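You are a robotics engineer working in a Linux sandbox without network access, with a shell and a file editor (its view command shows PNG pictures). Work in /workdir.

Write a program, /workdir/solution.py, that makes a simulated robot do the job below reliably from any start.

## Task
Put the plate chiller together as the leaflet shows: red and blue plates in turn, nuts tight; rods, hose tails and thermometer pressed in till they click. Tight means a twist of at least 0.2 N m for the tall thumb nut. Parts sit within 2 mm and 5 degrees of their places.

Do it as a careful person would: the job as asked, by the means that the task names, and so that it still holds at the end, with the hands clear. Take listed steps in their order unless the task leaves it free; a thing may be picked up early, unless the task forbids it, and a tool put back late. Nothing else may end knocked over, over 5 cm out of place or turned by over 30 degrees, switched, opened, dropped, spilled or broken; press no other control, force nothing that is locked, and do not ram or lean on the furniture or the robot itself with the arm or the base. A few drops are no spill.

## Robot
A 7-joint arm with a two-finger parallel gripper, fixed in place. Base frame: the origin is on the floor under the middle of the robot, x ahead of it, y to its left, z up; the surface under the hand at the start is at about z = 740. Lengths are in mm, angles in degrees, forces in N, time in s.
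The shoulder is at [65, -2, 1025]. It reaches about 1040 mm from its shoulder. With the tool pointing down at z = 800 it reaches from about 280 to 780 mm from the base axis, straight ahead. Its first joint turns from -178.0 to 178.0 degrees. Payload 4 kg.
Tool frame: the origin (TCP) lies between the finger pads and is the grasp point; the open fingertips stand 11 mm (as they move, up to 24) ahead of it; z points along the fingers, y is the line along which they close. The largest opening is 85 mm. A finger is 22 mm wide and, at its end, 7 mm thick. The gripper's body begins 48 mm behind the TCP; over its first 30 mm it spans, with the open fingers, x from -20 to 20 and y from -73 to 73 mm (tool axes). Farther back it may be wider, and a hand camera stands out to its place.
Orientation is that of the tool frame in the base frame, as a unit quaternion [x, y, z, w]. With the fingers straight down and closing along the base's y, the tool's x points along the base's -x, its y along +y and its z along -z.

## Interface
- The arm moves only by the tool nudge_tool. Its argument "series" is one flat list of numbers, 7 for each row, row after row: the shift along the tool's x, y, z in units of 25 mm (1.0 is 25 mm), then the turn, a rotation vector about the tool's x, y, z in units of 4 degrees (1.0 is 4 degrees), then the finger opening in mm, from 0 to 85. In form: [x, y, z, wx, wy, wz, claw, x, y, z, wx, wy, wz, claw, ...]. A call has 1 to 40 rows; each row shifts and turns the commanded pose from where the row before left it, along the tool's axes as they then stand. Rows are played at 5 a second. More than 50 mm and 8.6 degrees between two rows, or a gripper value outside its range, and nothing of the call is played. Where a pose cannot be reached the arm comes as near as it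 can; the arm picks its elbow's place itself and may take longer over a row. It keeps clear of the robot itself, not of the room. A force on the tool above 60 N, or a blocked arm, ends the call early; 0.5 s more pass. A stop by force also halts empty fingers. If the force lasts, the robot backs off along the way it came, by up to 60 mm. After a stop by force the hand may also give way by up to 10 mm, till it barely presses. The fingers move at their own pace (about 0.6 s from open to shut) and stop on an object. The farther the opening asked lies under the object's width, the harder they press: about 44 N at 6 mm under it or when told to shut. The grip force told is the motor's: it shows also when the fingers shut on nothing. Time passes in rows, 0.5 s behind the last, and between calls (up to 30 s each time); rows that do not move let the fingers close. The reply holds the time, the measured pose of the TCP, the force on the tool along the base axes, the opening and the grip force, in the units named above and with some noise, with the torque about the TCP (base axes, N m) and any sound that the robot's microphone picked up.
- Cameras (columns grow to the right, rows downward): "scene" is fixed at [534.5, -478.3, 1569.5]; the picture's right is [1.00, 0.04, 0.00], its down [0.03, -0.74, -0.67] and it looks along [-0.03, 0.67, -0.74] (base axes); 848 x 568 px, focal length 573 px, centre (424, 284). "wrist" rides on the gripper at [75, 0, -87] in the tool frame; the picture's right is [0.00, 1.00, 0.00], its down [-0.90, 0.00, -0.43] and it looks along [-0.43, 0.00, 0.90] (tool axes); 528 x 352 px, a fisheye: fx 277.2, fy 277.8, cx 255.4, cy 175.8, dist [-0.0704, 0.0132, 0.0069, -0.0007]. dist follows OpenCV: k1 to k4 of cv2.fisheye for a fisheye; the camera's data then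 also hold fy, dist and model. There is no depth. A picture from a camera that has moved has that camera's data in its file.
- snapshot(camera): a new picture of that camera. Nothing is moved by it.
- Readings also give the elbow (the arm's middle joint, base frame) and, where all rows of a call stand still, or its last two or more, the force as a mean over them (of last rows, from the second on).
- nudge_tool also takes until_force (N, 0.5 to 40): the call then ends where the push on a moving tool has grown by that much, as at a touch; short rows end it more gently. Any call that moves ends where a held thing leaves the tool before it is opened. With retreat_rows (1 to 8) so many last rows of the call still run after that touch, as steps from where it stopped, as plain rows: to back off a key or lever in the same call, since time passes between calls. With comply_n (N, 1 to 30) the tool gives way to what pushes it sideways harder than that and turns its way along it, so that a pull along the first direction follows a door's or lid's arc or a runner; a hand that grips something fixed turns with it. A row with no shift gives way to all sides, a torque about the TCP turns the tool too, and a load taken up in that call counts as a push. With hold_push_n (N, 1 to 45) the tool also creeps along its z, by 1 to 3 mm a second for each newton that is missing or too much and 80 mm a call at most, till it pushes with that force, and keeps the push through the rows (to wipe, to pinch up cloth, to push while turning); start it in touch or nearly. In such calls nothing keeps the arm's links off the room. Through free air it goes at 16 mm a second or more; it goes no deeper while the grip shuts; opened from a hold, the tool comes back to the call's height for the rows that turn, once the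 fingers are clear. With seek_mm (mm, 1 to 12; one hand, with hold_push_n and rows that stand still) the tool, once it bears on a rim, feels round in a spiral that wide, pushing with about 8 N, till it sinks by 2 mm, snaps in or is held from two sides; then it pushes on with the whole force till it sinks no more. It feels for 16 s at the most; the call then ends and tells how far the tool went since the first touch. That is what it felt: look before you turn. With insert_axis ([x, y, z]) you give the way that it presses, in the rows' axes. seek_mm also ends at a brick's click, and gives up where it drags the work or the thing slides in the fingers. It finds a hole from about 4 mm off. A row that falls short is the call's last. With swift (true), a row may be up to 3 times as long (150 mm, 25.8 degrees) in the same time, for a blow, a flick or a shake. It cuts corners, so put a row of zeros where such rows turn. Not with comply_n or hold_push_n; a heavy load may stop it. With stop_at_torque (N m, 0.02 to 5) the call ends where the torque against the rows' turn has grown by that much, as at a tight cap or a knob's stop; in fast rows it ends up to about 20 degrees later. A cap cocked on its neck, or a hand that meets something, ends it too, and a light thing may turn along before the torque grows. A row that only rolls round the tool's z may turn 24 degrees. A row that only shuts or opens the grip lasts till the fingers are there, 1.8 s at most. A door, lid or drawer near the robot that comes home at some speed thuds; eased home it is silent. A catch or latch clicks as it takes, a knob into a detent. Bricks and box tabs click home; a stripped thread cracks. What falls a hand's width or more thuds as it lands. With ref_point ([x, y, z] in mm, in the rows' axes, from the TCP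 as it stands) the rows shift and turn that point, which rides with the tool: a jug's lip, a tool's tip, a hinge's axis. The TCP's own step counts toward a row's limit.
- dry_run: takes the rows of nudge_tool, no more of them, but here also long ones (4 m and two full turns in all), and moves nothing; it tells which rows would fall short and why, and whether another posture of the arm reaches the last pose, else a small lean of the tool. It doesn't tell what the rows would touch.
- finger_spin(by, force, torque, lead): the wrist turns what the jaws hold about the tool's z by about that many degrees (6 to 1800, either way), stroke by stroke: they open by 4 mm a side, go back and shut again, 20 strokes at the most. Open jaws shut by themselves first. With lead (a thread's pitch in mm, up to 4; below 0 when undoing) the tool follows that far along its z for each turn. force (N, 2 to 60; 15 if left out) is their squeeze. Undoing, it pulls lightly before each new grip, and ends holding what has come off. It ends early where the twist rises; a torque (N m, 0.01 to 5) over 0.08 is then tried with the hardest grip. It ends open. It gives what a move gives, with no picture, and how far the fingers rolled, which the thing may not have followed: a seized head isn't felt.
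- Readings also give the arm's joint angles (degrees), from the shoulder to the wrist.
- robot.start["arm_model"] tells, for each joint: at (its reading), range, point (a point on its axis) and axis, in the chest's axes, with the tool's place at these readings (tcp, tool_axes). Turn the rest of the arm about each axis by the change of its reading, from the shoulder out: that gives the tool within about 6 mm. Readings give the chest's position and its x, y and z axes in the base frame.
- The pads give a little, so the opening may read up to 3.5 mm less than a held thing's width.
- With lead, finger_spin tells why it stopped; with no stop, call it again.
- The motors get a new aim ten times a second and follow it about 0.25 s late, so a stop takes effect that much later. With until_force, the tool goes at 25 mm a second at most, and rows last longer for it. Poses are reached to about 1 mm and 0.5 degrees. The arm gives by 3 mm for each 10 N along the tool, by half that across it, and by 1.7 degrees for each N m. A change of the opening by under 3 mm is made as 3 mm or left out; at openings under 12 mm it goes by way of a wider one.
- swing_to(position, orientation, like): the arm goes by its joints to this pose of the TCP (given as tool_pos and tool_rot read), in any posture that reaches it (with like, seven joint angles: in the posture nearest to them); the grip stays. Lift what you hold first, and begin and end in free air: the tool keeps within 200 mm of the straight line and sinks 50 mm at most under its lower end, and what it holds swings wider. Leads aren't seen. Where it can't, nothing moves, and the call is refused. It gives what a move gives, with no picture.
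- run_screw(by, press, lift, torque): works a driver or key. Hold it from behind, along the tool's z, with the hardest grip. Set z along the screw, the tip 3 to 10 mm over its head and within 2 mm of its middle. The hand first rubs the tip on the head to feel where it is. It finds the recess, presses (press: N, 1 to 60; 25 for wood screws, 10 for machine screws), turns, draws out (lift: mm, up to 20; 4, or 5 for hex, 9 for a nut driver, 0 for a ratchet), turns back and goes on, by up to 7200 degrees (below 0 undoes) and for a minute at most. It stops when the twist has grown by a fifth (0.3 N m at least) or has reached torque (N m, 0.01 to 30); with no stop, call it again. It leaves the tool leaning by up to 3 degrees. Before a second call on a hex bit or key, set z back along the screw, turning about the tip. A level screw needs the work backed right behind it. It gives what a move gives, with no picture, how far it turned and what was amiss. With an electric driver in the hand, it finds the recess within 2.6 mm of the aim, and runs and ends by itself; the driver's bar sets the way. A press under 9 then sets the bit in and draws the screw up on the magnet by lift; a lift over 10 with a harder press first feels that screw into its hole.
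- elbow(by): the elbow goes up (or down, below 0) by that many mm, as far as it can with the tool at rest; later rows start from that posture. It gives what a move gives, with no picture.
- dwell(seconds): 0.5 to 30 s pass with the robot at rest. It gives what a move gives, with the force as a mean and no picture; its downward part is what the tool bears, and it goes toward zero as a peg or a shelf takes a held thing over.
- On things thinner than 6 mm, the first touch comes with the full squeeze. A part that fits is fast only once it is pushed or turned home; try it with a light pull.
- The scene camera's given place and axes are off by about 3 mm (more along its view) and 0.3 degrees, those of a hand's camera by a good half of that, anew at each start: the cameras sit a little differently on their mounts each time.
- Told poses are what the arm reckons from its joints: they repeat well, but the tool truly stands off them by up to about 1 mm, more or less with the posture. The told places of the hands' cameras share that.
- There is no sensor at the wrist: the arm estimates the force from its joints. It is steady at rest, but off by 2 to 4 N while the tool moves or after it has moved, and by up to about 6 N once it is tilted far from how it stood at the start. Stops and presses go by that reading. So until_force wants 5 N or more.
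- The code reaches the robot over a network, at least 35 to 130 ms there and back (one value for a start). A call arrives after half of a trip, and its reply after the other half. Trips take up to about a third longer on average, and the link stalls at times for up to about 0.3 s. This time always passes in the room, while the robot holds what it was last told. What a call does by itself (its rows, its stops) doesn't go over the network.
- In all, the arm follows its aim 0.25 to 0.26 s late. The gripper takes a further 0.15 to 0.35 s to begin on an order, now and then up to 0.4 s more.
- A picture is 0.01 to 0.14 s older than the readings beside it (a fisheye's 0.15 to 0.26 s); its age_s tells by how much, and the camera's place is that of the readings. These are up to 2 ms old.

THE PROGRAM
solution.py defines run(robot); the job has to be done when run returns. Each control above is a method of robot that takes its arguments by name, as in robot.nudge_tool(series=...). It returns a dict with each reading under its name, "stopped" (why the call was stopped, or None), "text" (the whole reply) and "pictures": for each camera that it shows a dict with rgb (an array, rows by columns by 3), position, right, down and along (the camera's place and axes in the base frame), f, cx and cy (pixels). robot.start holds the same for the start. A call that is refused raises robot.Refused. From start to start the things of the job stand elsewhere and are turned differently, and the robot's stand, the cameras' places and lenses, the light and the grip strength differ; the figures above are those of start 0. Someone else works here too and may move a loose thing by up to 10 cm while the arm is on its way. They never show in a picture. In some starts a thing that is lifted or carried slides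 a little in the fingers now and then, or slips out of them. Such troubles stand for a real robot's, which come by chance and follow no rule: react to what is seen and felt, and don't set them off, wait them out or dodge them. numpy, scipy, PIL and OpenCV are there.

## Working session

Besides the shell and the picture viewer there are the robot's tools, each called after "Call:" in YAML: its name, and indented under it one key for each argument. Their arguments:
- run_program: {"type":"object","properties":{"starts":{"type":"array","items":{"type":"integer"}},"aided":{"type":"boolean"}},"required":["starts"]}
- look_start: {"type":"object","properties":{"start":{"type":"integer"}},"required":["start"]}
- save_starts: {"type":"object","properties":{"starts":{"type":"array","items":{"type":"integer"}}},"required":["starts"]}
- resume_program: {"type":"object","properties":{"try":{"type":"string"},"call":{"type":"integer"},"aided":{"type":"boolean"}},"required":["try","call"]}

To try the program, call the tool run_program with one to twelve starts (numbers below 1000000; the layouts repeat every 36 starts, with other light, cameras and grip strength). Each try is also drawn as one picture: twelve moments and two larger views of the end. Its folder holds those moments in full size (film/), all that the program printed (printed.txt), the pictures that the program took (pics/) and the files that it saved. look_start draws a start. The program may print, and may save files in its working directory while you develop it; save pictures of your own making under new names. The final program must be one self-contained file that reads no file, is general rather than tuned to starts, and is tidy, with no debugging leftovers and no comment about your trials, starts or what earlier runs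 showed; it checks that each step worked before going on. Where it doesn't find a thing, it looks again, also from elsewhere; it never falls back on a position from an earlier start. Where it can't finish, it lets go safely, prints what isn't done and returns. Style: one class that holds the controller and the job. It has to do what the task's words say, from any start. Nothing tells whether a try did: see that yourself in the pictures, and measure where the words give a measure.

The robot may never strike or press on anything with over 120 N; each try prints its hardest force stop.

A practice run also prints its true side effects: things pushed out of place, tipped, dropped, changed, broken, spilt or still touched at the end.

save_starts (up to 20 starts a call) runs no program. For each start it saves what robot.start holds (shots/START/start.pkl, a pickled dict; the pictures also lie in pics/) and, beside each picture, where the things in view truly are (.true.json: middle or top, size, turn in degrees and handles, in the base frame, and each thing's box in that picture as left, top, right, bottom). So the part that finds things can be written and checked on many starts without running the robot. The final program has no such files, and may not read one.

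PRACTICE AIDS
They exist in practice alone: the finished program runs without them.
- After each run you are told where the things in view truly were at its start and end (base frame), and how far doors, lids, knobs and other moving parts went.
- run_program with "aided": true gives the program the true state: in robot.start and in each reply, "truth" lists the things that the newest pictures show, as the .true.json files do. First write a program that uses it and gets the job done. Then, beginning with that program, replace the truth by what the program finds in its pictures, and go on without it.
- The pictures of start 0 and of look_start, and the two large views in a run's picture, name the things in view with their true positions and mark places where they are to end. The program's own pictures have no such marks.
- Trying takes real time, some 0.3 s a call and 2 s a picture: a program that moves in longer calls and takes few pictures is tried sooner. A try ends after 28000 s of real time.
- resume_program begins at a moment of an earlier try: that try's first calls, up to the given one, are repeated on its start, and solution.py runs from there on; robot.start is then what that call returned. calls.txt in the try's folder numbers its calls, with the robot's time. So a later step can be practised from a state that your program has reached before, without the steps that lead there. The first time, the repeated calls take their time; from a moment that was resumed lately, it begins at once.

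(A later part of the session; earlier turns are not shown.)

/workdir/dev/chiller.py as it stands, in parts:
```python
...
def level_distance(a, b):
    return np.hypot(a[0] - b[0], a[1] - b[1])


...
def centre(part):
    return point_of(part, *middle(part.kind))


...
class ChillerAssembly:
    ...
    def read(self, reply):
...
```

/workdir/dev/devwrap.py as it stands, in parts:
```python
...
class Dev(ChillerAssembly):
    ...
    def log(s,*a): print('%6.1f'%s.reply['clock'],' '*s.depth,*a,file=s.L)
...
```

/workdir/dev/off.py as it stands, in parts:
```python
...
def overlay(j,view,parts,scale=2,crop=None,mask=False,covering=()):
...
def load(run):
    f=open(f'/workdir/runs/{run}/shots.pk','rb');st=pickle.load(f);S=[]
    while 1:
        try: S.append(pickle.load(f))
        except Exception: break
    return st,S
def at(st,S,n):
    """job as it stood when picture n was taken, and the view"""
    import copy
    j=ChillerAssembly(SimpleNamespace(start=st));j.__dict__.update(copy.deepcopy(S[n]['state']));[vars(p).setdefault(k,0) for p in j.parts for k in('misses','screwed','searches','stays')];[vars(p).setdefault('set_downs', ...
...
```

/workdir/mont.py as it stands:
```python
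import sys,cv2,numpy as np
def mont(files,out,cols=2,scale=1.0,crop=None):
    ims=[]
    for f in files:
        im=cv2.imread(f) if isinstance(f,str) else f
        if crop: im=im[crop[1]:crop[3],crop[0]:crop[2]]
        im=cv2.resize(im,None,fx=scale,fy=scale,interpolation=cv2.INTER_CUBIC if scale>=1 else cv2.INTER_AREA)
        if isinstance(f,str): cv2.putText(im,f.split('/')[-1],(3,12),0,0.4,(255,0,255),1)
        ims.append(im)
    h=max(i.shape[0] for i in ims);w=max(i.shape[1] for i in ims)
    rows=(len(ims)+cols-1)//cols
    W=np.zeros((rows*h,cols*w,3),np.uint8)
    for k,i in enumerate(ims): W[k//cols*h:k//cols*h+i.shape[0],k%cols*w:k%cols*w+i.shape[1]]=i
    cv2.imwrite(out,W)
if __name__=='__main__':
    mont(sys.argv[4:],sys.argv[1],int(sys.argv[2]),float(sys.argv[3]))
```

```bash
cd /workdir; for s in 127 133; do echo == $s; grep -n "60 N\|above\|force" runs/022_start$s/log.txt | head -5 | cut -c1-200; done; for s in 127 128 132; do echo == $s;  grep -v "travel:\|swing:\|twist" runs/022_start$s/log.txt | grep -B6 "!! take the fingers missed" | grep "take\|feel\|confirm" | cut -c1-150; done
```

```text
== 127
691:2035.2         > [ 511.1 -159.9  851.9] F [1.1, -0.7, 1.5] g 0.0 ['heard: snap', 'stopped in row 17: the force on the tool passed its limit at 60 N (the readings are from after the stop)']
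== 133
607:1786.2         > [507.6 285.6 851.8] F [-1.6, 0.5, 1.8] g 0.0 ['heard: snap', 'stopped in row 22: the force on the tool passed its limit at 60 N (the readings are from after the stop)']
== 127
 252.6    take red gasket plate [ 498.8 -120.7  791.3] y-107.2 t93.3 m0.76 lean 8 open 21 cost 1.8
 272.5     feel: short -0.2 at [ 504.2 -112.7  854.6] e[-0.2  0.6 -0.2] ()
 273.5     confirm: #23 True red gasket plate [ 497.9 -120.4  791.3] y-107.7 t93.3 m0.67
 276.2     feel: short -0.0 at [ 501.9 -116.9  825. ] e[-0.4  0.  -0. ] ()
 278.9     !! take the fingers missed the red gasket plate [ 502.3 -116.8  824.7] [ -8.6  36.3   1.7 101.5   9.9  43.6  74.8]
1639.2     take blue hose tail [406.3 -90.7 748.9] y46.7 t90.0 m0.53 lean 0 open 32 cost 4.3
1651.4      feel: short 0.2 at [419.5 -76.  794.2] e[-0.6  0.1  0.2] ()
1652.4      confirm: #97 True blue hose tail [405.2 -90.1 748.9] y47.4 t90.0 m0.53
1654.6      feel: short -0.0 at [418.5 -74.9 778.6] e[-0.2  0.5 -0. ] ()
1658.0      !! take the fingers missed the blue hose tail [418.8 -75.3 781.1] [ -7.5  33.6   6.3 121.5  -8.4  25.2 -21.9]
1674.3     take blue hose tail [406.7 -93.5 748.9] y47.3 t90.0 m0.59 lean 0 open 32 cost 6.6
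1688.0      feel: short 0.3 at [419.6 -78.5 794.3] e[-0.7  0.3  0.3] ()
1689.0      confirm: #100 True blue hose tail [407.2 -93.3 748.9] y47.5 t90.0 m0.54
1691.3      feel: short 0.2 at [421.1 -77.8 778.8] e[0.4 0.8 0.2] ()
1694.7      !! take the fingers missed the blue hose tail [421.1 -78.  781.1] [-23.9  35.2 -15.7 120.3  19.7  26.9 130.7]
1737.8     take blue hose tail [406.3 -93.5 748.9] y47.2 t90.0 m0.56 lean 0 open 28 cost 8.0
1752.3      feel: short 1.0 at [401.3 -99.4 795.1] e[ 0.5 -0.   1. ] ()
1753.4      confirm: #106 True blue hose tail [405.6 -94.2 748.9] y47.0 t90.0 m0.51
1756.1      feel: short 1.7 at [400.4 -99.8 767.8] e[0.3 0.2 1.7] ()
1759.0      !! take the fingers missed the blue hose tail [400.4 -99.8 767.7] [-18.1  34.9  -1.9 124.    2.6  21.   61.4]
== 128
1300.7     take blue hose tail [ 278.  -252.7  748.9] y-107.2 t90.0 m0.49 lean 40 open 20 cost 18.1
1319.1      feel: short -0.6 at [ 257.7 -316.2  788.3] e[-0.5  0.9 -0.1] ()
1320.2      confirm: #78 True blue hose tail [ 280.8 -247.   748.9] y-107.7 t90.0 m0.45
1322.9      feel: short -0.8 at [ 265.4 -293.6  767.1] e[-0.3  0.9 -0.4] ()
1325.8      !! take the fingers missed the blue hose tail [ 265.4 -293.6  767.1] [-53.5  57.9  33.1  95.6 -43.9  80.7   1.5]
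1345.8     take blue hose tail [ 276.9 -250.8  748.9] y-106.3 t90.0 m0.58 lean 0 open 32 cost 6.8
1357.9      feel: short -0.2 at [ 264.9 -268.2  793.8] e[-0.6  0.1 -0.2] ()
1359.0      confirm: #81 True blue hose tail [ 275.5 -251.9  748.9] y-105.7 t90.0 m0.56
1361.1      feel: short -0.5 at [ 264.5 -269.4  778.1] e[ 0.2  0.1 -0.5] ()
1364.5      !! take the fingers missed the blue hose tail [ 264.8 -269.3  781. ] [-53.3  31.9  -0.5 126.3   0.8  21.9  36.5]
== 132
1432.5     take blue hose tail [530.1 174.  748.9] y-167.1 t90.0 m0.49 lean 0 open 29 cost 6.9
1443.7      feel: short 0.7 at [493.9 166.  794.8] e[0.9 0.5 0.7] ()
1444.7      confirm: #85 True blue hose tail [527.6 173.  748.9] y-166.9 t90.0 m0.51
1447.4      feel: short -0.1 at [491.8 164.7 766. ] e[ 1.2  0.3 -0.1] ()
1450.2      !! take the fingers missed the blue hose tail [491.8 164.8 766.2] [ 19.3  42.6  -1.9 103.    2.   34.4  -9.2]
1468.3     take blue hose tail [528.6 175.2 748.9] y-167.4 t90.0 m0.64 lean 0 open 32 cost 8.4
1482.7      feel: short 0.3 at [509.6 168.  794.3] e[-0.2  0.1  0.3] ()
1483.7      confirm: #88 True blue hose tail [528.5 174.  748.9] y-167.5 t90.0 m0.57
1486.0      feel: short 0.2 at [509.9 167.4 778.8] e[0.3 0.6 0.2] ()
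1489.5      !! take the fingers missed the blue hose tail [510.7 167.4 781.5] [20.4 42.4  0.2 98.6 -0.1 39.2 82.6]
1559.2     take blue hose tail [529.7 175.  748.9] y-167.0 t90.0 m0.51 lean 0 open 32 cost 9.0
1589.4      feel: short -0.4 at [510.7 167.3 793.6] e[-0.2 -0.3 -0.4] ()
1590.4      confirm: #94 True blue hose tail [528.8 176.  748.9] y-167.5 t90.0 m0.57
1592.5      feel: short 0.1 at [510.1 168.8 778.7] e[0.1 0.1 0.1] ()
1596.4      !! take the fingers missed the blue hose tail [510.5 168.6 781.8] [ 40.3  45.3  31.5  99.6 -32.2  44.4 -70.1]
```

```bash
cd /workdir/dev; cat > _t.py <<'E'
from off import *
ims=[]
for run,ns in (('022_start127',(97,106,None)),('022_start128',(78,81,None)),('022_start132',(85,88,None))):
    st,S=load(run)
    for n in ns:
        if n is None:
            L=open(f'/workdir/runs/{run}/log.txt').read().split('\n')
            i=max(i for i,l in enumerate(L) if 'fingers missed the blue' in l)
            rest=[l for l in L[i:] if 'take' in l or 'confirm' in l or 'plan_turn' in l][1:7];print('\n'.join(x[:150] for x in rest))
            n=int([l for l in rest if 'confirm' in l][0].split('#')[1].split()[0])
        j,v=at(st,S,n)
        p=min((p for p in j.parts if p.kind=='tail' and not p.fixed),key=lambda p:level_distance(centre(p),j.pos))
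        ims.append(overlay(j,v,[p],2,crop=(centre(p),(400,330))))
mont(ims,'/workdir/v/a.png',3)
E
python3 _t.py;  grep -v "travel:\|swing:\|twist" ../runs/022_start127/log.txt | awk '$1+0>=276 && $1+0<=345' | grep -v "look_at\|move:" | cut -c1-150
```

```text
1813.6     plan_turn: to [384.2 -79.1 766. ] lean 0 width 18 cpu 141
1813.6     take blue hose tail [403.9 -84.3 749.3] y15.3 t90.0 m0.75 lean 0 open 34 cost 4.5
1832.0      confirm: #112 True blue hose tail [403.7 -84.5 749.3] y14.7 t90.0 m0.47
1837.0     take: open 17.3 F46 at [-21.1   0.   17.4]
1846.3     plan_turn: to [464.5  16.5 771.8] lean 40 width 18 cpu 147
1846.3     take blue hose tail [379.3 -99.6 748.9] y165.5 t90.0 m0.47 lean 50 open 34 cost 6.4
1416.5     plan_turn: to [ 419.5 -308.8  791.4] lean 45 width 13 cpu 62
1416.5     take blue hose tail [ 276.6 -251.7  748.9] y-106.0 t90.0 m0.55 lean 45 open 29 cost 22.3
1434.1      confirm: #87 True blue hose tail [ 278.8 -247.4  748.9] y-106.8 t90.0 m0.45
1439.3     take: open 13.2 F46 at [-23.1  -0.   49.2]
1451.3     take blue hose tail [ 435.  -299.6  740. ] y28.8 t0.0 m0.45 lean 0 open 29 cost 0.1
1462.7      confirm: #88 True blue hose tail [ 434.5 -300.6  740. ] y28.8 t0.0 m0.59
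1642.6     plan_turn: to [606.9 147.  767.9] lean 12 width 18 cpu 127
1642.6     take blue hose tail [530.7 175.2 748.9] y-167.2 t90.0 m0.56 lean 12 open 34 cost 11.1
1662.5      confirm: #100 True blue hose tail [530.8 175.4 748.9] y-167.6 t90.0 m0.48
1667.7     take: open 17.1 F45 at [24.6  0.  24.1]
1677.4     plan_turn: to [654.1 156.5 765.5] lean 60 width 18 cpu 132
1677.4     take blue hose tail [615.4 174.9 748.9] y162.7 t90.0 m0.48 lean 30 open 34 cost 5.6
 276.2     feel: short -0.0 at [ 501.9 -116.9  825. ] e[-0.4  0.  -0. ] ()
 278.9     !! take the fingers missed the red gasket plate [ 502.3 -116.8  824.7] [ -8.6  36.3   1.7 101.5   9.9  43.6  74.8]
 280.3   search red gasket plate [ 497.9 -120.4  791.3] y-107.7 t93.3 m0.67
 300.4    find_anywhere: red gasket plate [ 516.9 -131.9  781.6] y-108.5 t42.3 m0.78 s0.64 views [24, 25] cpu 41
 340.7    find_anywhere: red gasket plate [ 516.9 -131.7  781.7] y-108.4 t42.1 m0.76 s0.64 views [26, 27, 28] cpu 49
 340.7   search: #28 red gasket plate [ 516.9 -131.7  782.1] y-108.4 t42.1 m0.76
 340.7    take red gasket plate [ 516.9 -131.7  782.1] y-108.4 t42.1 m0.76 lean 3 open 34 cost 8.8
```

View /workdir/v/a.png

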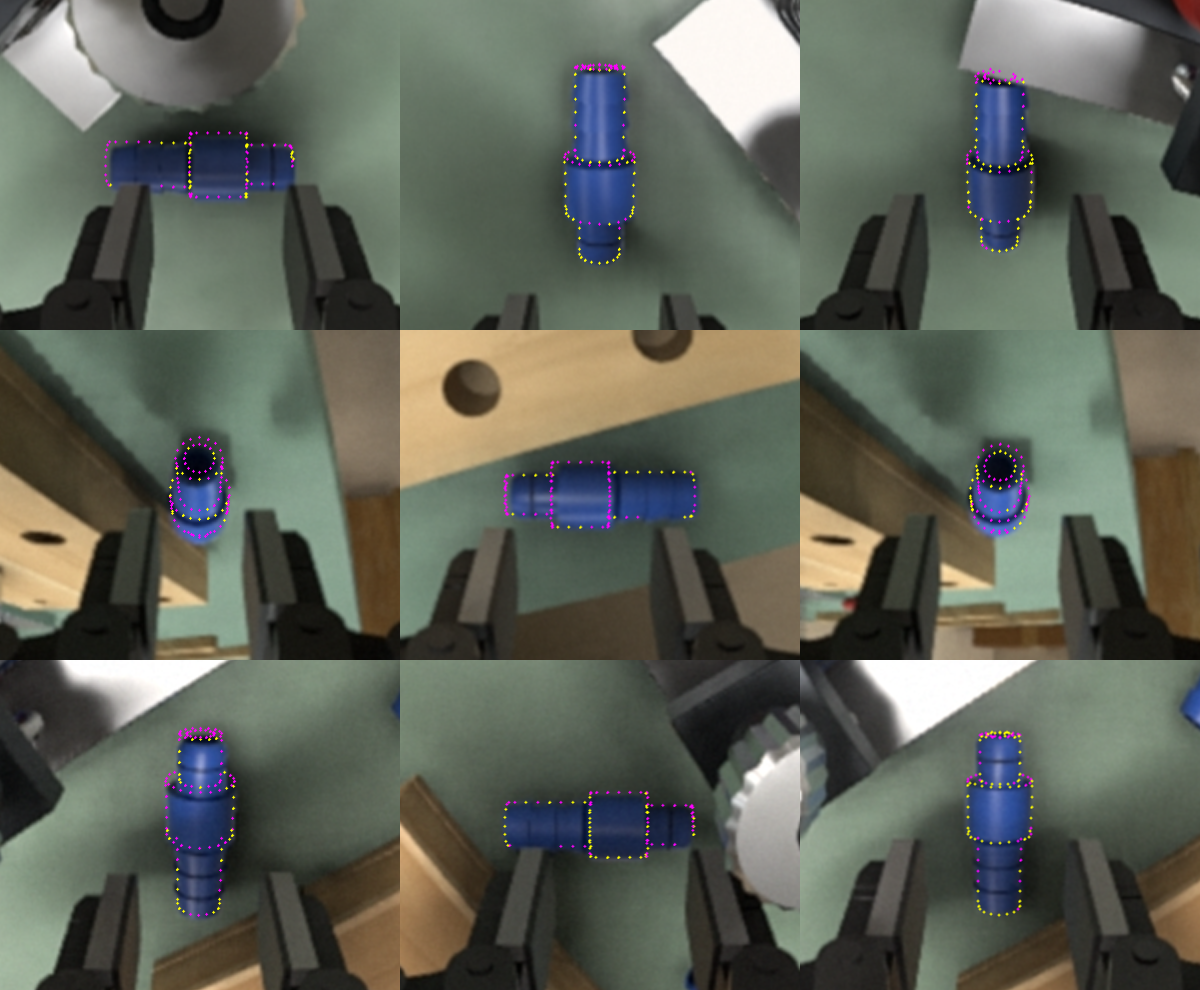

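```bash
cd /workdir; grep -v "travel:\|swing:\|twist" runs/022_start127/log.txt | awk '$1+0>=340 && $1+0<=420' | grep -v "look_at\|move:" | cut -c1-150; echo; for f in runs/01[5-9]*/log.txt runs/022*/log.txt; do grep -A12 "take .* hose tail .* t90.0 .* open \(32\|26\|23\) " $f | grep -m3 "take: \|!! take" | cut -c1-90 | sed "s|^|$(echo $f | cut -d/ -f2)|"; done; grep -v "travel:\|swing:\|twist" runs/022_start128/log.txt | awk '$1+0>=1800' | grep -v "look_at\|move:" | cut -c1-150 | tail -62
```

```text
 340.7    find_anywhere: red gasket plate [ 516.9 -131.7  781.7] y-108.4 t42.1 m0.76 s0.64 views [26, 27, 28] cpu 49
 340.7   search: #28 red gasket plate [ 516.9 -131.7  782.1] y-108.4 t42.1 m0.76
 340.7    take red gasket plate [ 516.9 -131.7  782.1] y-108.4 t42.1 m0.76 lean 3 open 34 cost 8.8
 356.9     feel: short -0.7 at [ 508.7 -125.8  838.8] e[-0.1  0.2 -0.7] ()
 358.0     confirm: #29 True red gasket plate [ 516.9 -131.7  782.1] y-108.5 t42.1 m0.69
 360.7     feel: short -0.5 at [ 508.1 -127.7  807.7] e[-0.2 -0.2 -0.5] ()
 363.0    take: open 4.0 F44 at [ 0.6 -1.3 43.2]
 363.0     plan_turn: to [503.8  29.  793.8] lean 42 width 4 cpu 55
 370.9      feel: short -0.0 at [503.4  29.2 790.8] e[-0.4  0.2 -0. ] (5.0, 3.0)
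 374.3    put_aside: [498.4  55.7 820.8]
 374.3    search red gasket plate [509.8   0.2 740. ] y-168.8 t0.0 m0.69
 392.7     find_anywhere: red gasket plate [506.3  16.3 740. ] y12.7 t0.0 m0.92 s0.76 views [30, 31] cpu 61
 392.7    search: #31 red gasket plate [506.3  16.3 740. ] y12.7 t0.0 m0.92
 392.7    take red gasket plate [506.3  16.3 740. ] y12.7 t0.0 m0.92 lean 0 open 72 cost 14.2
 408.0     feel: short 0.2 at [506.5  15.9 776.1] e[ 0.2 -0.4  0.2] ()
 409.1     confirm: #32 True red gasket plate [505.6  15.7 740. ] y12.6 t0.0 m0.75
 411.5     feel: short 0.5 at [505.6  15.4 757.7] e[-0.  -0.3  0.5] (5.0, 3.0)
 414.3    take: open 56.2 F46 at [-0.7  0.  19.8]
 420.0     sight_hold: #33 at [-0.7  0.6 20.3] m0.70 tilt 0.9
 420.0      confirm: #33 True base [ 509.5 -160.   740. ] y90.0 t0.0 m0.69

018_start511375.9     take: open 14.4 F38 at [ 5.  20.  31.1]
018_start591590.0      !! take the fingers missed the blue hose tail [594.6  54.  779.7] [11.  52.8  
018_start661494.9     take: open 14.5 F36 at [  5.6 -20.   30.9]
018_start671367.8     take: open 14.4 F57 at [ 5.9 20.  30.7]
018_start781459.5     take: open 14.4 F55 at [  6.  -20.   30.8]
018_start781632.5     take: open 14.4 F54 at [ 6.  20.  30.8]
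018_start931757.5     take: open 14.3 F51 at [ -6.4 -20.   30.9]
019_start1001606.3     take: open 13.6 F44 at [-42.1  -0.   16.2]
019_start1001720.9     take: open 14.3 F44 at [ 6.2 20.  30.7]
019_start1031103.1     take: open 14.5 F38 at [ 5.6 20.  31.2]
019_start104 883.2     take: open 14.5 F40 at [-6.4 20.  31.5]
019_start109 767.8     take: open 14.3 F45 at [  6.1 -20.   30.9]
019_start1111391.4      !! take the fingers missed the blue hose tail [491.9 169.7 781. ] [ 32.9  41.6
019_start1111429.3     take: open 14.4 F43 at [ -5.6 -20.   30.8]
022_start1271552.2     take: open 14.4 F47 at [  2.6 -20.   31.5]
022_start1271658.0      !! take the fingers missed the blue hose tail [418.8 -75.3 781.1] [ -7.5  33.6
022_start1271694.7      !! take the fingers missed the blue hose tail [421.1 -78.  781.1] [-23.9  35.2
022_start1281364.5      !! take the fingers missed the blue hose tail [ 264.8 -269.3  781. ] [-53.3  3
022_start1291511.4     take: open 14.5 F38 at [ -6.4 -20.   30.8]
022_start1311702.2      !! take the blue hose tail is not where it was [598.2  59.9 791.6] [10.4 52.3 
022_start1321489.5      !! take the fingers missed the blue hose tail [510.7 167.4 781.5] [20.4 42.4  
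022_start1321596.4      !! take the fingers missed the blue hose tail [510.5 168.6 781.8] [ 40.3  45.3
1835.5       confirm: #104 True base [ 508.9 -160.9  740. ] y89.9 t0.0 m0.51
1838.0     line_up: miss [  0.4   1.1 -15.8]
1840.0          > [494.6 -97.  853.3] F [-0.6, 0.7, 1.9] g 13.7 ['stopped in row 6: touch']
1840.0     feel: short 1.7 at [494.6 -97.  853.3] e[-0.2  0.7  1.7] (7.0, 3.0)
1841.6     feel: short 8.5 at [494.9 -97.  853.1] e[0.1 0.7 8.5] (22.0, 2.0)
1849.7     feel: short -0.1 at [495.4 -97.1 879. ] e[ 0.4 -0.3 -0.1] (7.0, 3.0)
1854.9          > [495.9 -97.6 872.3] F [-7.4, 0.8, 31.5] g 0.0 ['heard: snap']
1854.9     feel: short 16.2 at [495.9 -97.6 872.3] e[ 0.9 -0.8 16.2] (40.0, 1.0)
1856.5    press_home: clicked True
1856.5   install: done cpu 102 wall 5668
1856.5  install ('thermometer', None)
1856.5    take thermometer [ 369.9 -278.   747.7] y-89.7 t0.2 m0.42 lean 0 open 60 cost 16.0
1865.2     feel: short -0.5 at [ 370.1 -277.8  810.9] e[ 0.   0.3 -0.5] ()
1866.3     confirm: #105 True thermometer [ 369.  -277.7  747.7] y-89.7 t0.2 m0.78
1868.7     feel: short -0.8 at [ 369.5 -278.3  790.8] e[ 0.3 -0.5 -0.8] ()
1871.6    take: open 44.1 F45 at [-0.4 -0.  43.2]
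1875.6     sight_hold: #106 at [-0.1  0.9 42.8] m0.71 tilt 0.2
1875.6      confirm: #106 True base [ 508.8 -160.8  740. ] y90.1 t0.0 m0.55
1878.1    line_up: miss [ -0.4   0.  -21.2]
1879.9         > [ 509.3 -160.1  854.6] F [-0.5, 1.8, 3.6] g 44.1 ['stopped in row 6: touch']
1879.9    feel: short 15.1 at [ 509.3 -160.1  854.6] e[-0.3  0.2 15.1] (7.0, 3.0)
1896.9         > [ 508.7 -160.1  854.1] F [7.0, -3.2, 10.5] g 44.1 ['the tool went since the first touch: [-0.5, 0.0, -0.3]']
1896.9    press: 10 [ 508.7 -160.1  854.1] F[7.0, -3.2, 10.5] clicked False
1896.9    !! push_in the thermometer does not find its hole [ 508.7 -160.1  854.1] [-15.5  33.9   6.6  98.3  -5.2  46.6   7.8]
1900.5     sight_hold: #107 at [-0.4  0.8 42.8] m0.67 tilt 0.2
1900.5      confirm: #107 True base [ 508.9 -160.9  740. ] y90.1 t0.0 m0.54
1903.0    line_up: miss [ -0.3   0.6 -21.3]
1904.9         > [ 508.7 -159.8  854.1] F [-0.4, -0.3, 3.7] g 44.1 ['stopped in row 6: touch']
1904.9    feel: short 14.5 at [ 508.7 -159.8  854.1] e[-0.1  0.7 14.5] (7.0, 3.0)
1921.9         > [ 514.3 -161.9  852.5] F [8.4, -0.7, 7.5] g 44.1 ['the tool went since the first touch: [5.5, -1.8, -1.1]']
1921.9    press: 10 [ 514.3 -161.9  852.5] F[8.4, -0.7, 7.5] clicked False
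1924.1         > [ 514.5 -161.8  853. ] F [-2.3, 0.4, 5.3] g 44.1 ['stopped in row 8: touch']
1924.1    feel: short 20.4 at [ 514.5 -161.8  853. ] e[ 0.2  0.1 20.4] (22.0, 2.0)
1932.3    feel: short -1.8 at [ 509.4 -161.2  853.8] e[ 0.4 -0.3 -1.8] (7.0, 3.0)
1937.5    feel: short 6.8 at [ 509.4 -161.3  839.4] e[ 0.4 -0.4  6.8] (40.0, 1.0)
1939.3    !! press_home the thermometer did not click [ 508.2 -161.1  880.3] [-15.6  32.5   6.6  94.7  -4.6  53.2   7.4]
1941.7   search thermometer [ 509.  -160.9  798.8] y-90.3 t0.0 m0.67
1960.5    find_anywhere:  views [108, 109] cpu 109
1999.0    find_anywhere: thermometer [522.8 136.8 741.5] y-1.2 t42.6 m0.69 s0.43 | thermometer [565.1 136.2 775.6] y91.3 t120.0 m0.34 s0.24 views [108
2041.1    find_anywhere: thermometer [523.6 136.9 740.6] y-1.4 t42.7 m0.44 s0.28 views [117, 118, 119] cpu 146
2084.3    find_anywhere: thermometer [523.7 136.9 741.5] y-4.3 t42.6 m0.56 s0.36 | thermometer [565.7 136.3 770.5] y89.4 t117.1 m0.29 s0.21 views [120
2084.3   search: #122 thermometer [523.7 136.9 741.5] y-4.3 t42.6 m0.56
2084.3    take thermometer [523.7 136.9 741.5] y-4.3 t42.6 m0.56 lean 36 open 60 cost 17.5
2101.5     feel: short -0.0 at [565.2 131.  793.2] e[ 0.1 -0.2 -0.2] ()
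2102.6     confirm: #123 True thermometer [525.  136.1 741.5] y-2.8 t42.6 m0.62
2104.9     feel: short 0.1 at [552.7 134.3 775.4] e[-0.6  0.6  0.6] ()
2107.8    take: open 44.1 F45 at [-3.5  0.  43.9]
2112.8     sight_hold: #124 at [-3.2  1.  45. ] m0.70 tilt 7.8
2112.8      confirm: #124 True base [ 508.7 -161.   740. ] y90.1 t0.0 m0.57
2115.4    line_up: miss [ -0.1  -0.4 -21.9]
2117.1         > [ 506.3 -159.3  856.7] F [-0.1, 0.8, 3.7] g 44.1 ['stopped in row 6: touch']
2117.1    feel: short 14.9 at [ 506.3 -159.3  856.7] e[-0.6 -0.5 14.9] (7.0, 3.0)
2134.3         > [ 504.3 -157.2  854.6] F [-2.0, -5.7, 5.7] g 43.7 ['the tool went since the first touch: [-2.3, 2.0, -1.4]']
2134.3    press: 10 [ 504.3 -157.2  854.6] F[-2.0, -5.7, 5.7] clicked False
2136.9         > [ 505.4 -158.   848.8] F [-1.3, 0.4, 1.9] g 43.7 ['stopped in row 10: touch']
2136.9    feel: short 14.0 at [ 505.4 -158.   848.8] e[ 1.1 -0.8 14. ] (22.0, 2.0)
2144.4    feel: short 1.4 at [ 509.5 -161.7  857. ] e[ 0.7 -0.8  1.4] (7.0, 3.0)
2149.6         > [ 509.7 -161.8  851.5] F [-9.6, 4.0, 40.3] g 0.0 ['heard: snap']
2149.6    feel: short 18.9 at [ 509.7 -161.8  851.5] e[ 0.9 -0.9 18.9] (40.0, 1.0)
2151.2   press_home: clicked True
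2151.2  install: done cpu 154 wall 6487
2154.8  END cpu 154
```

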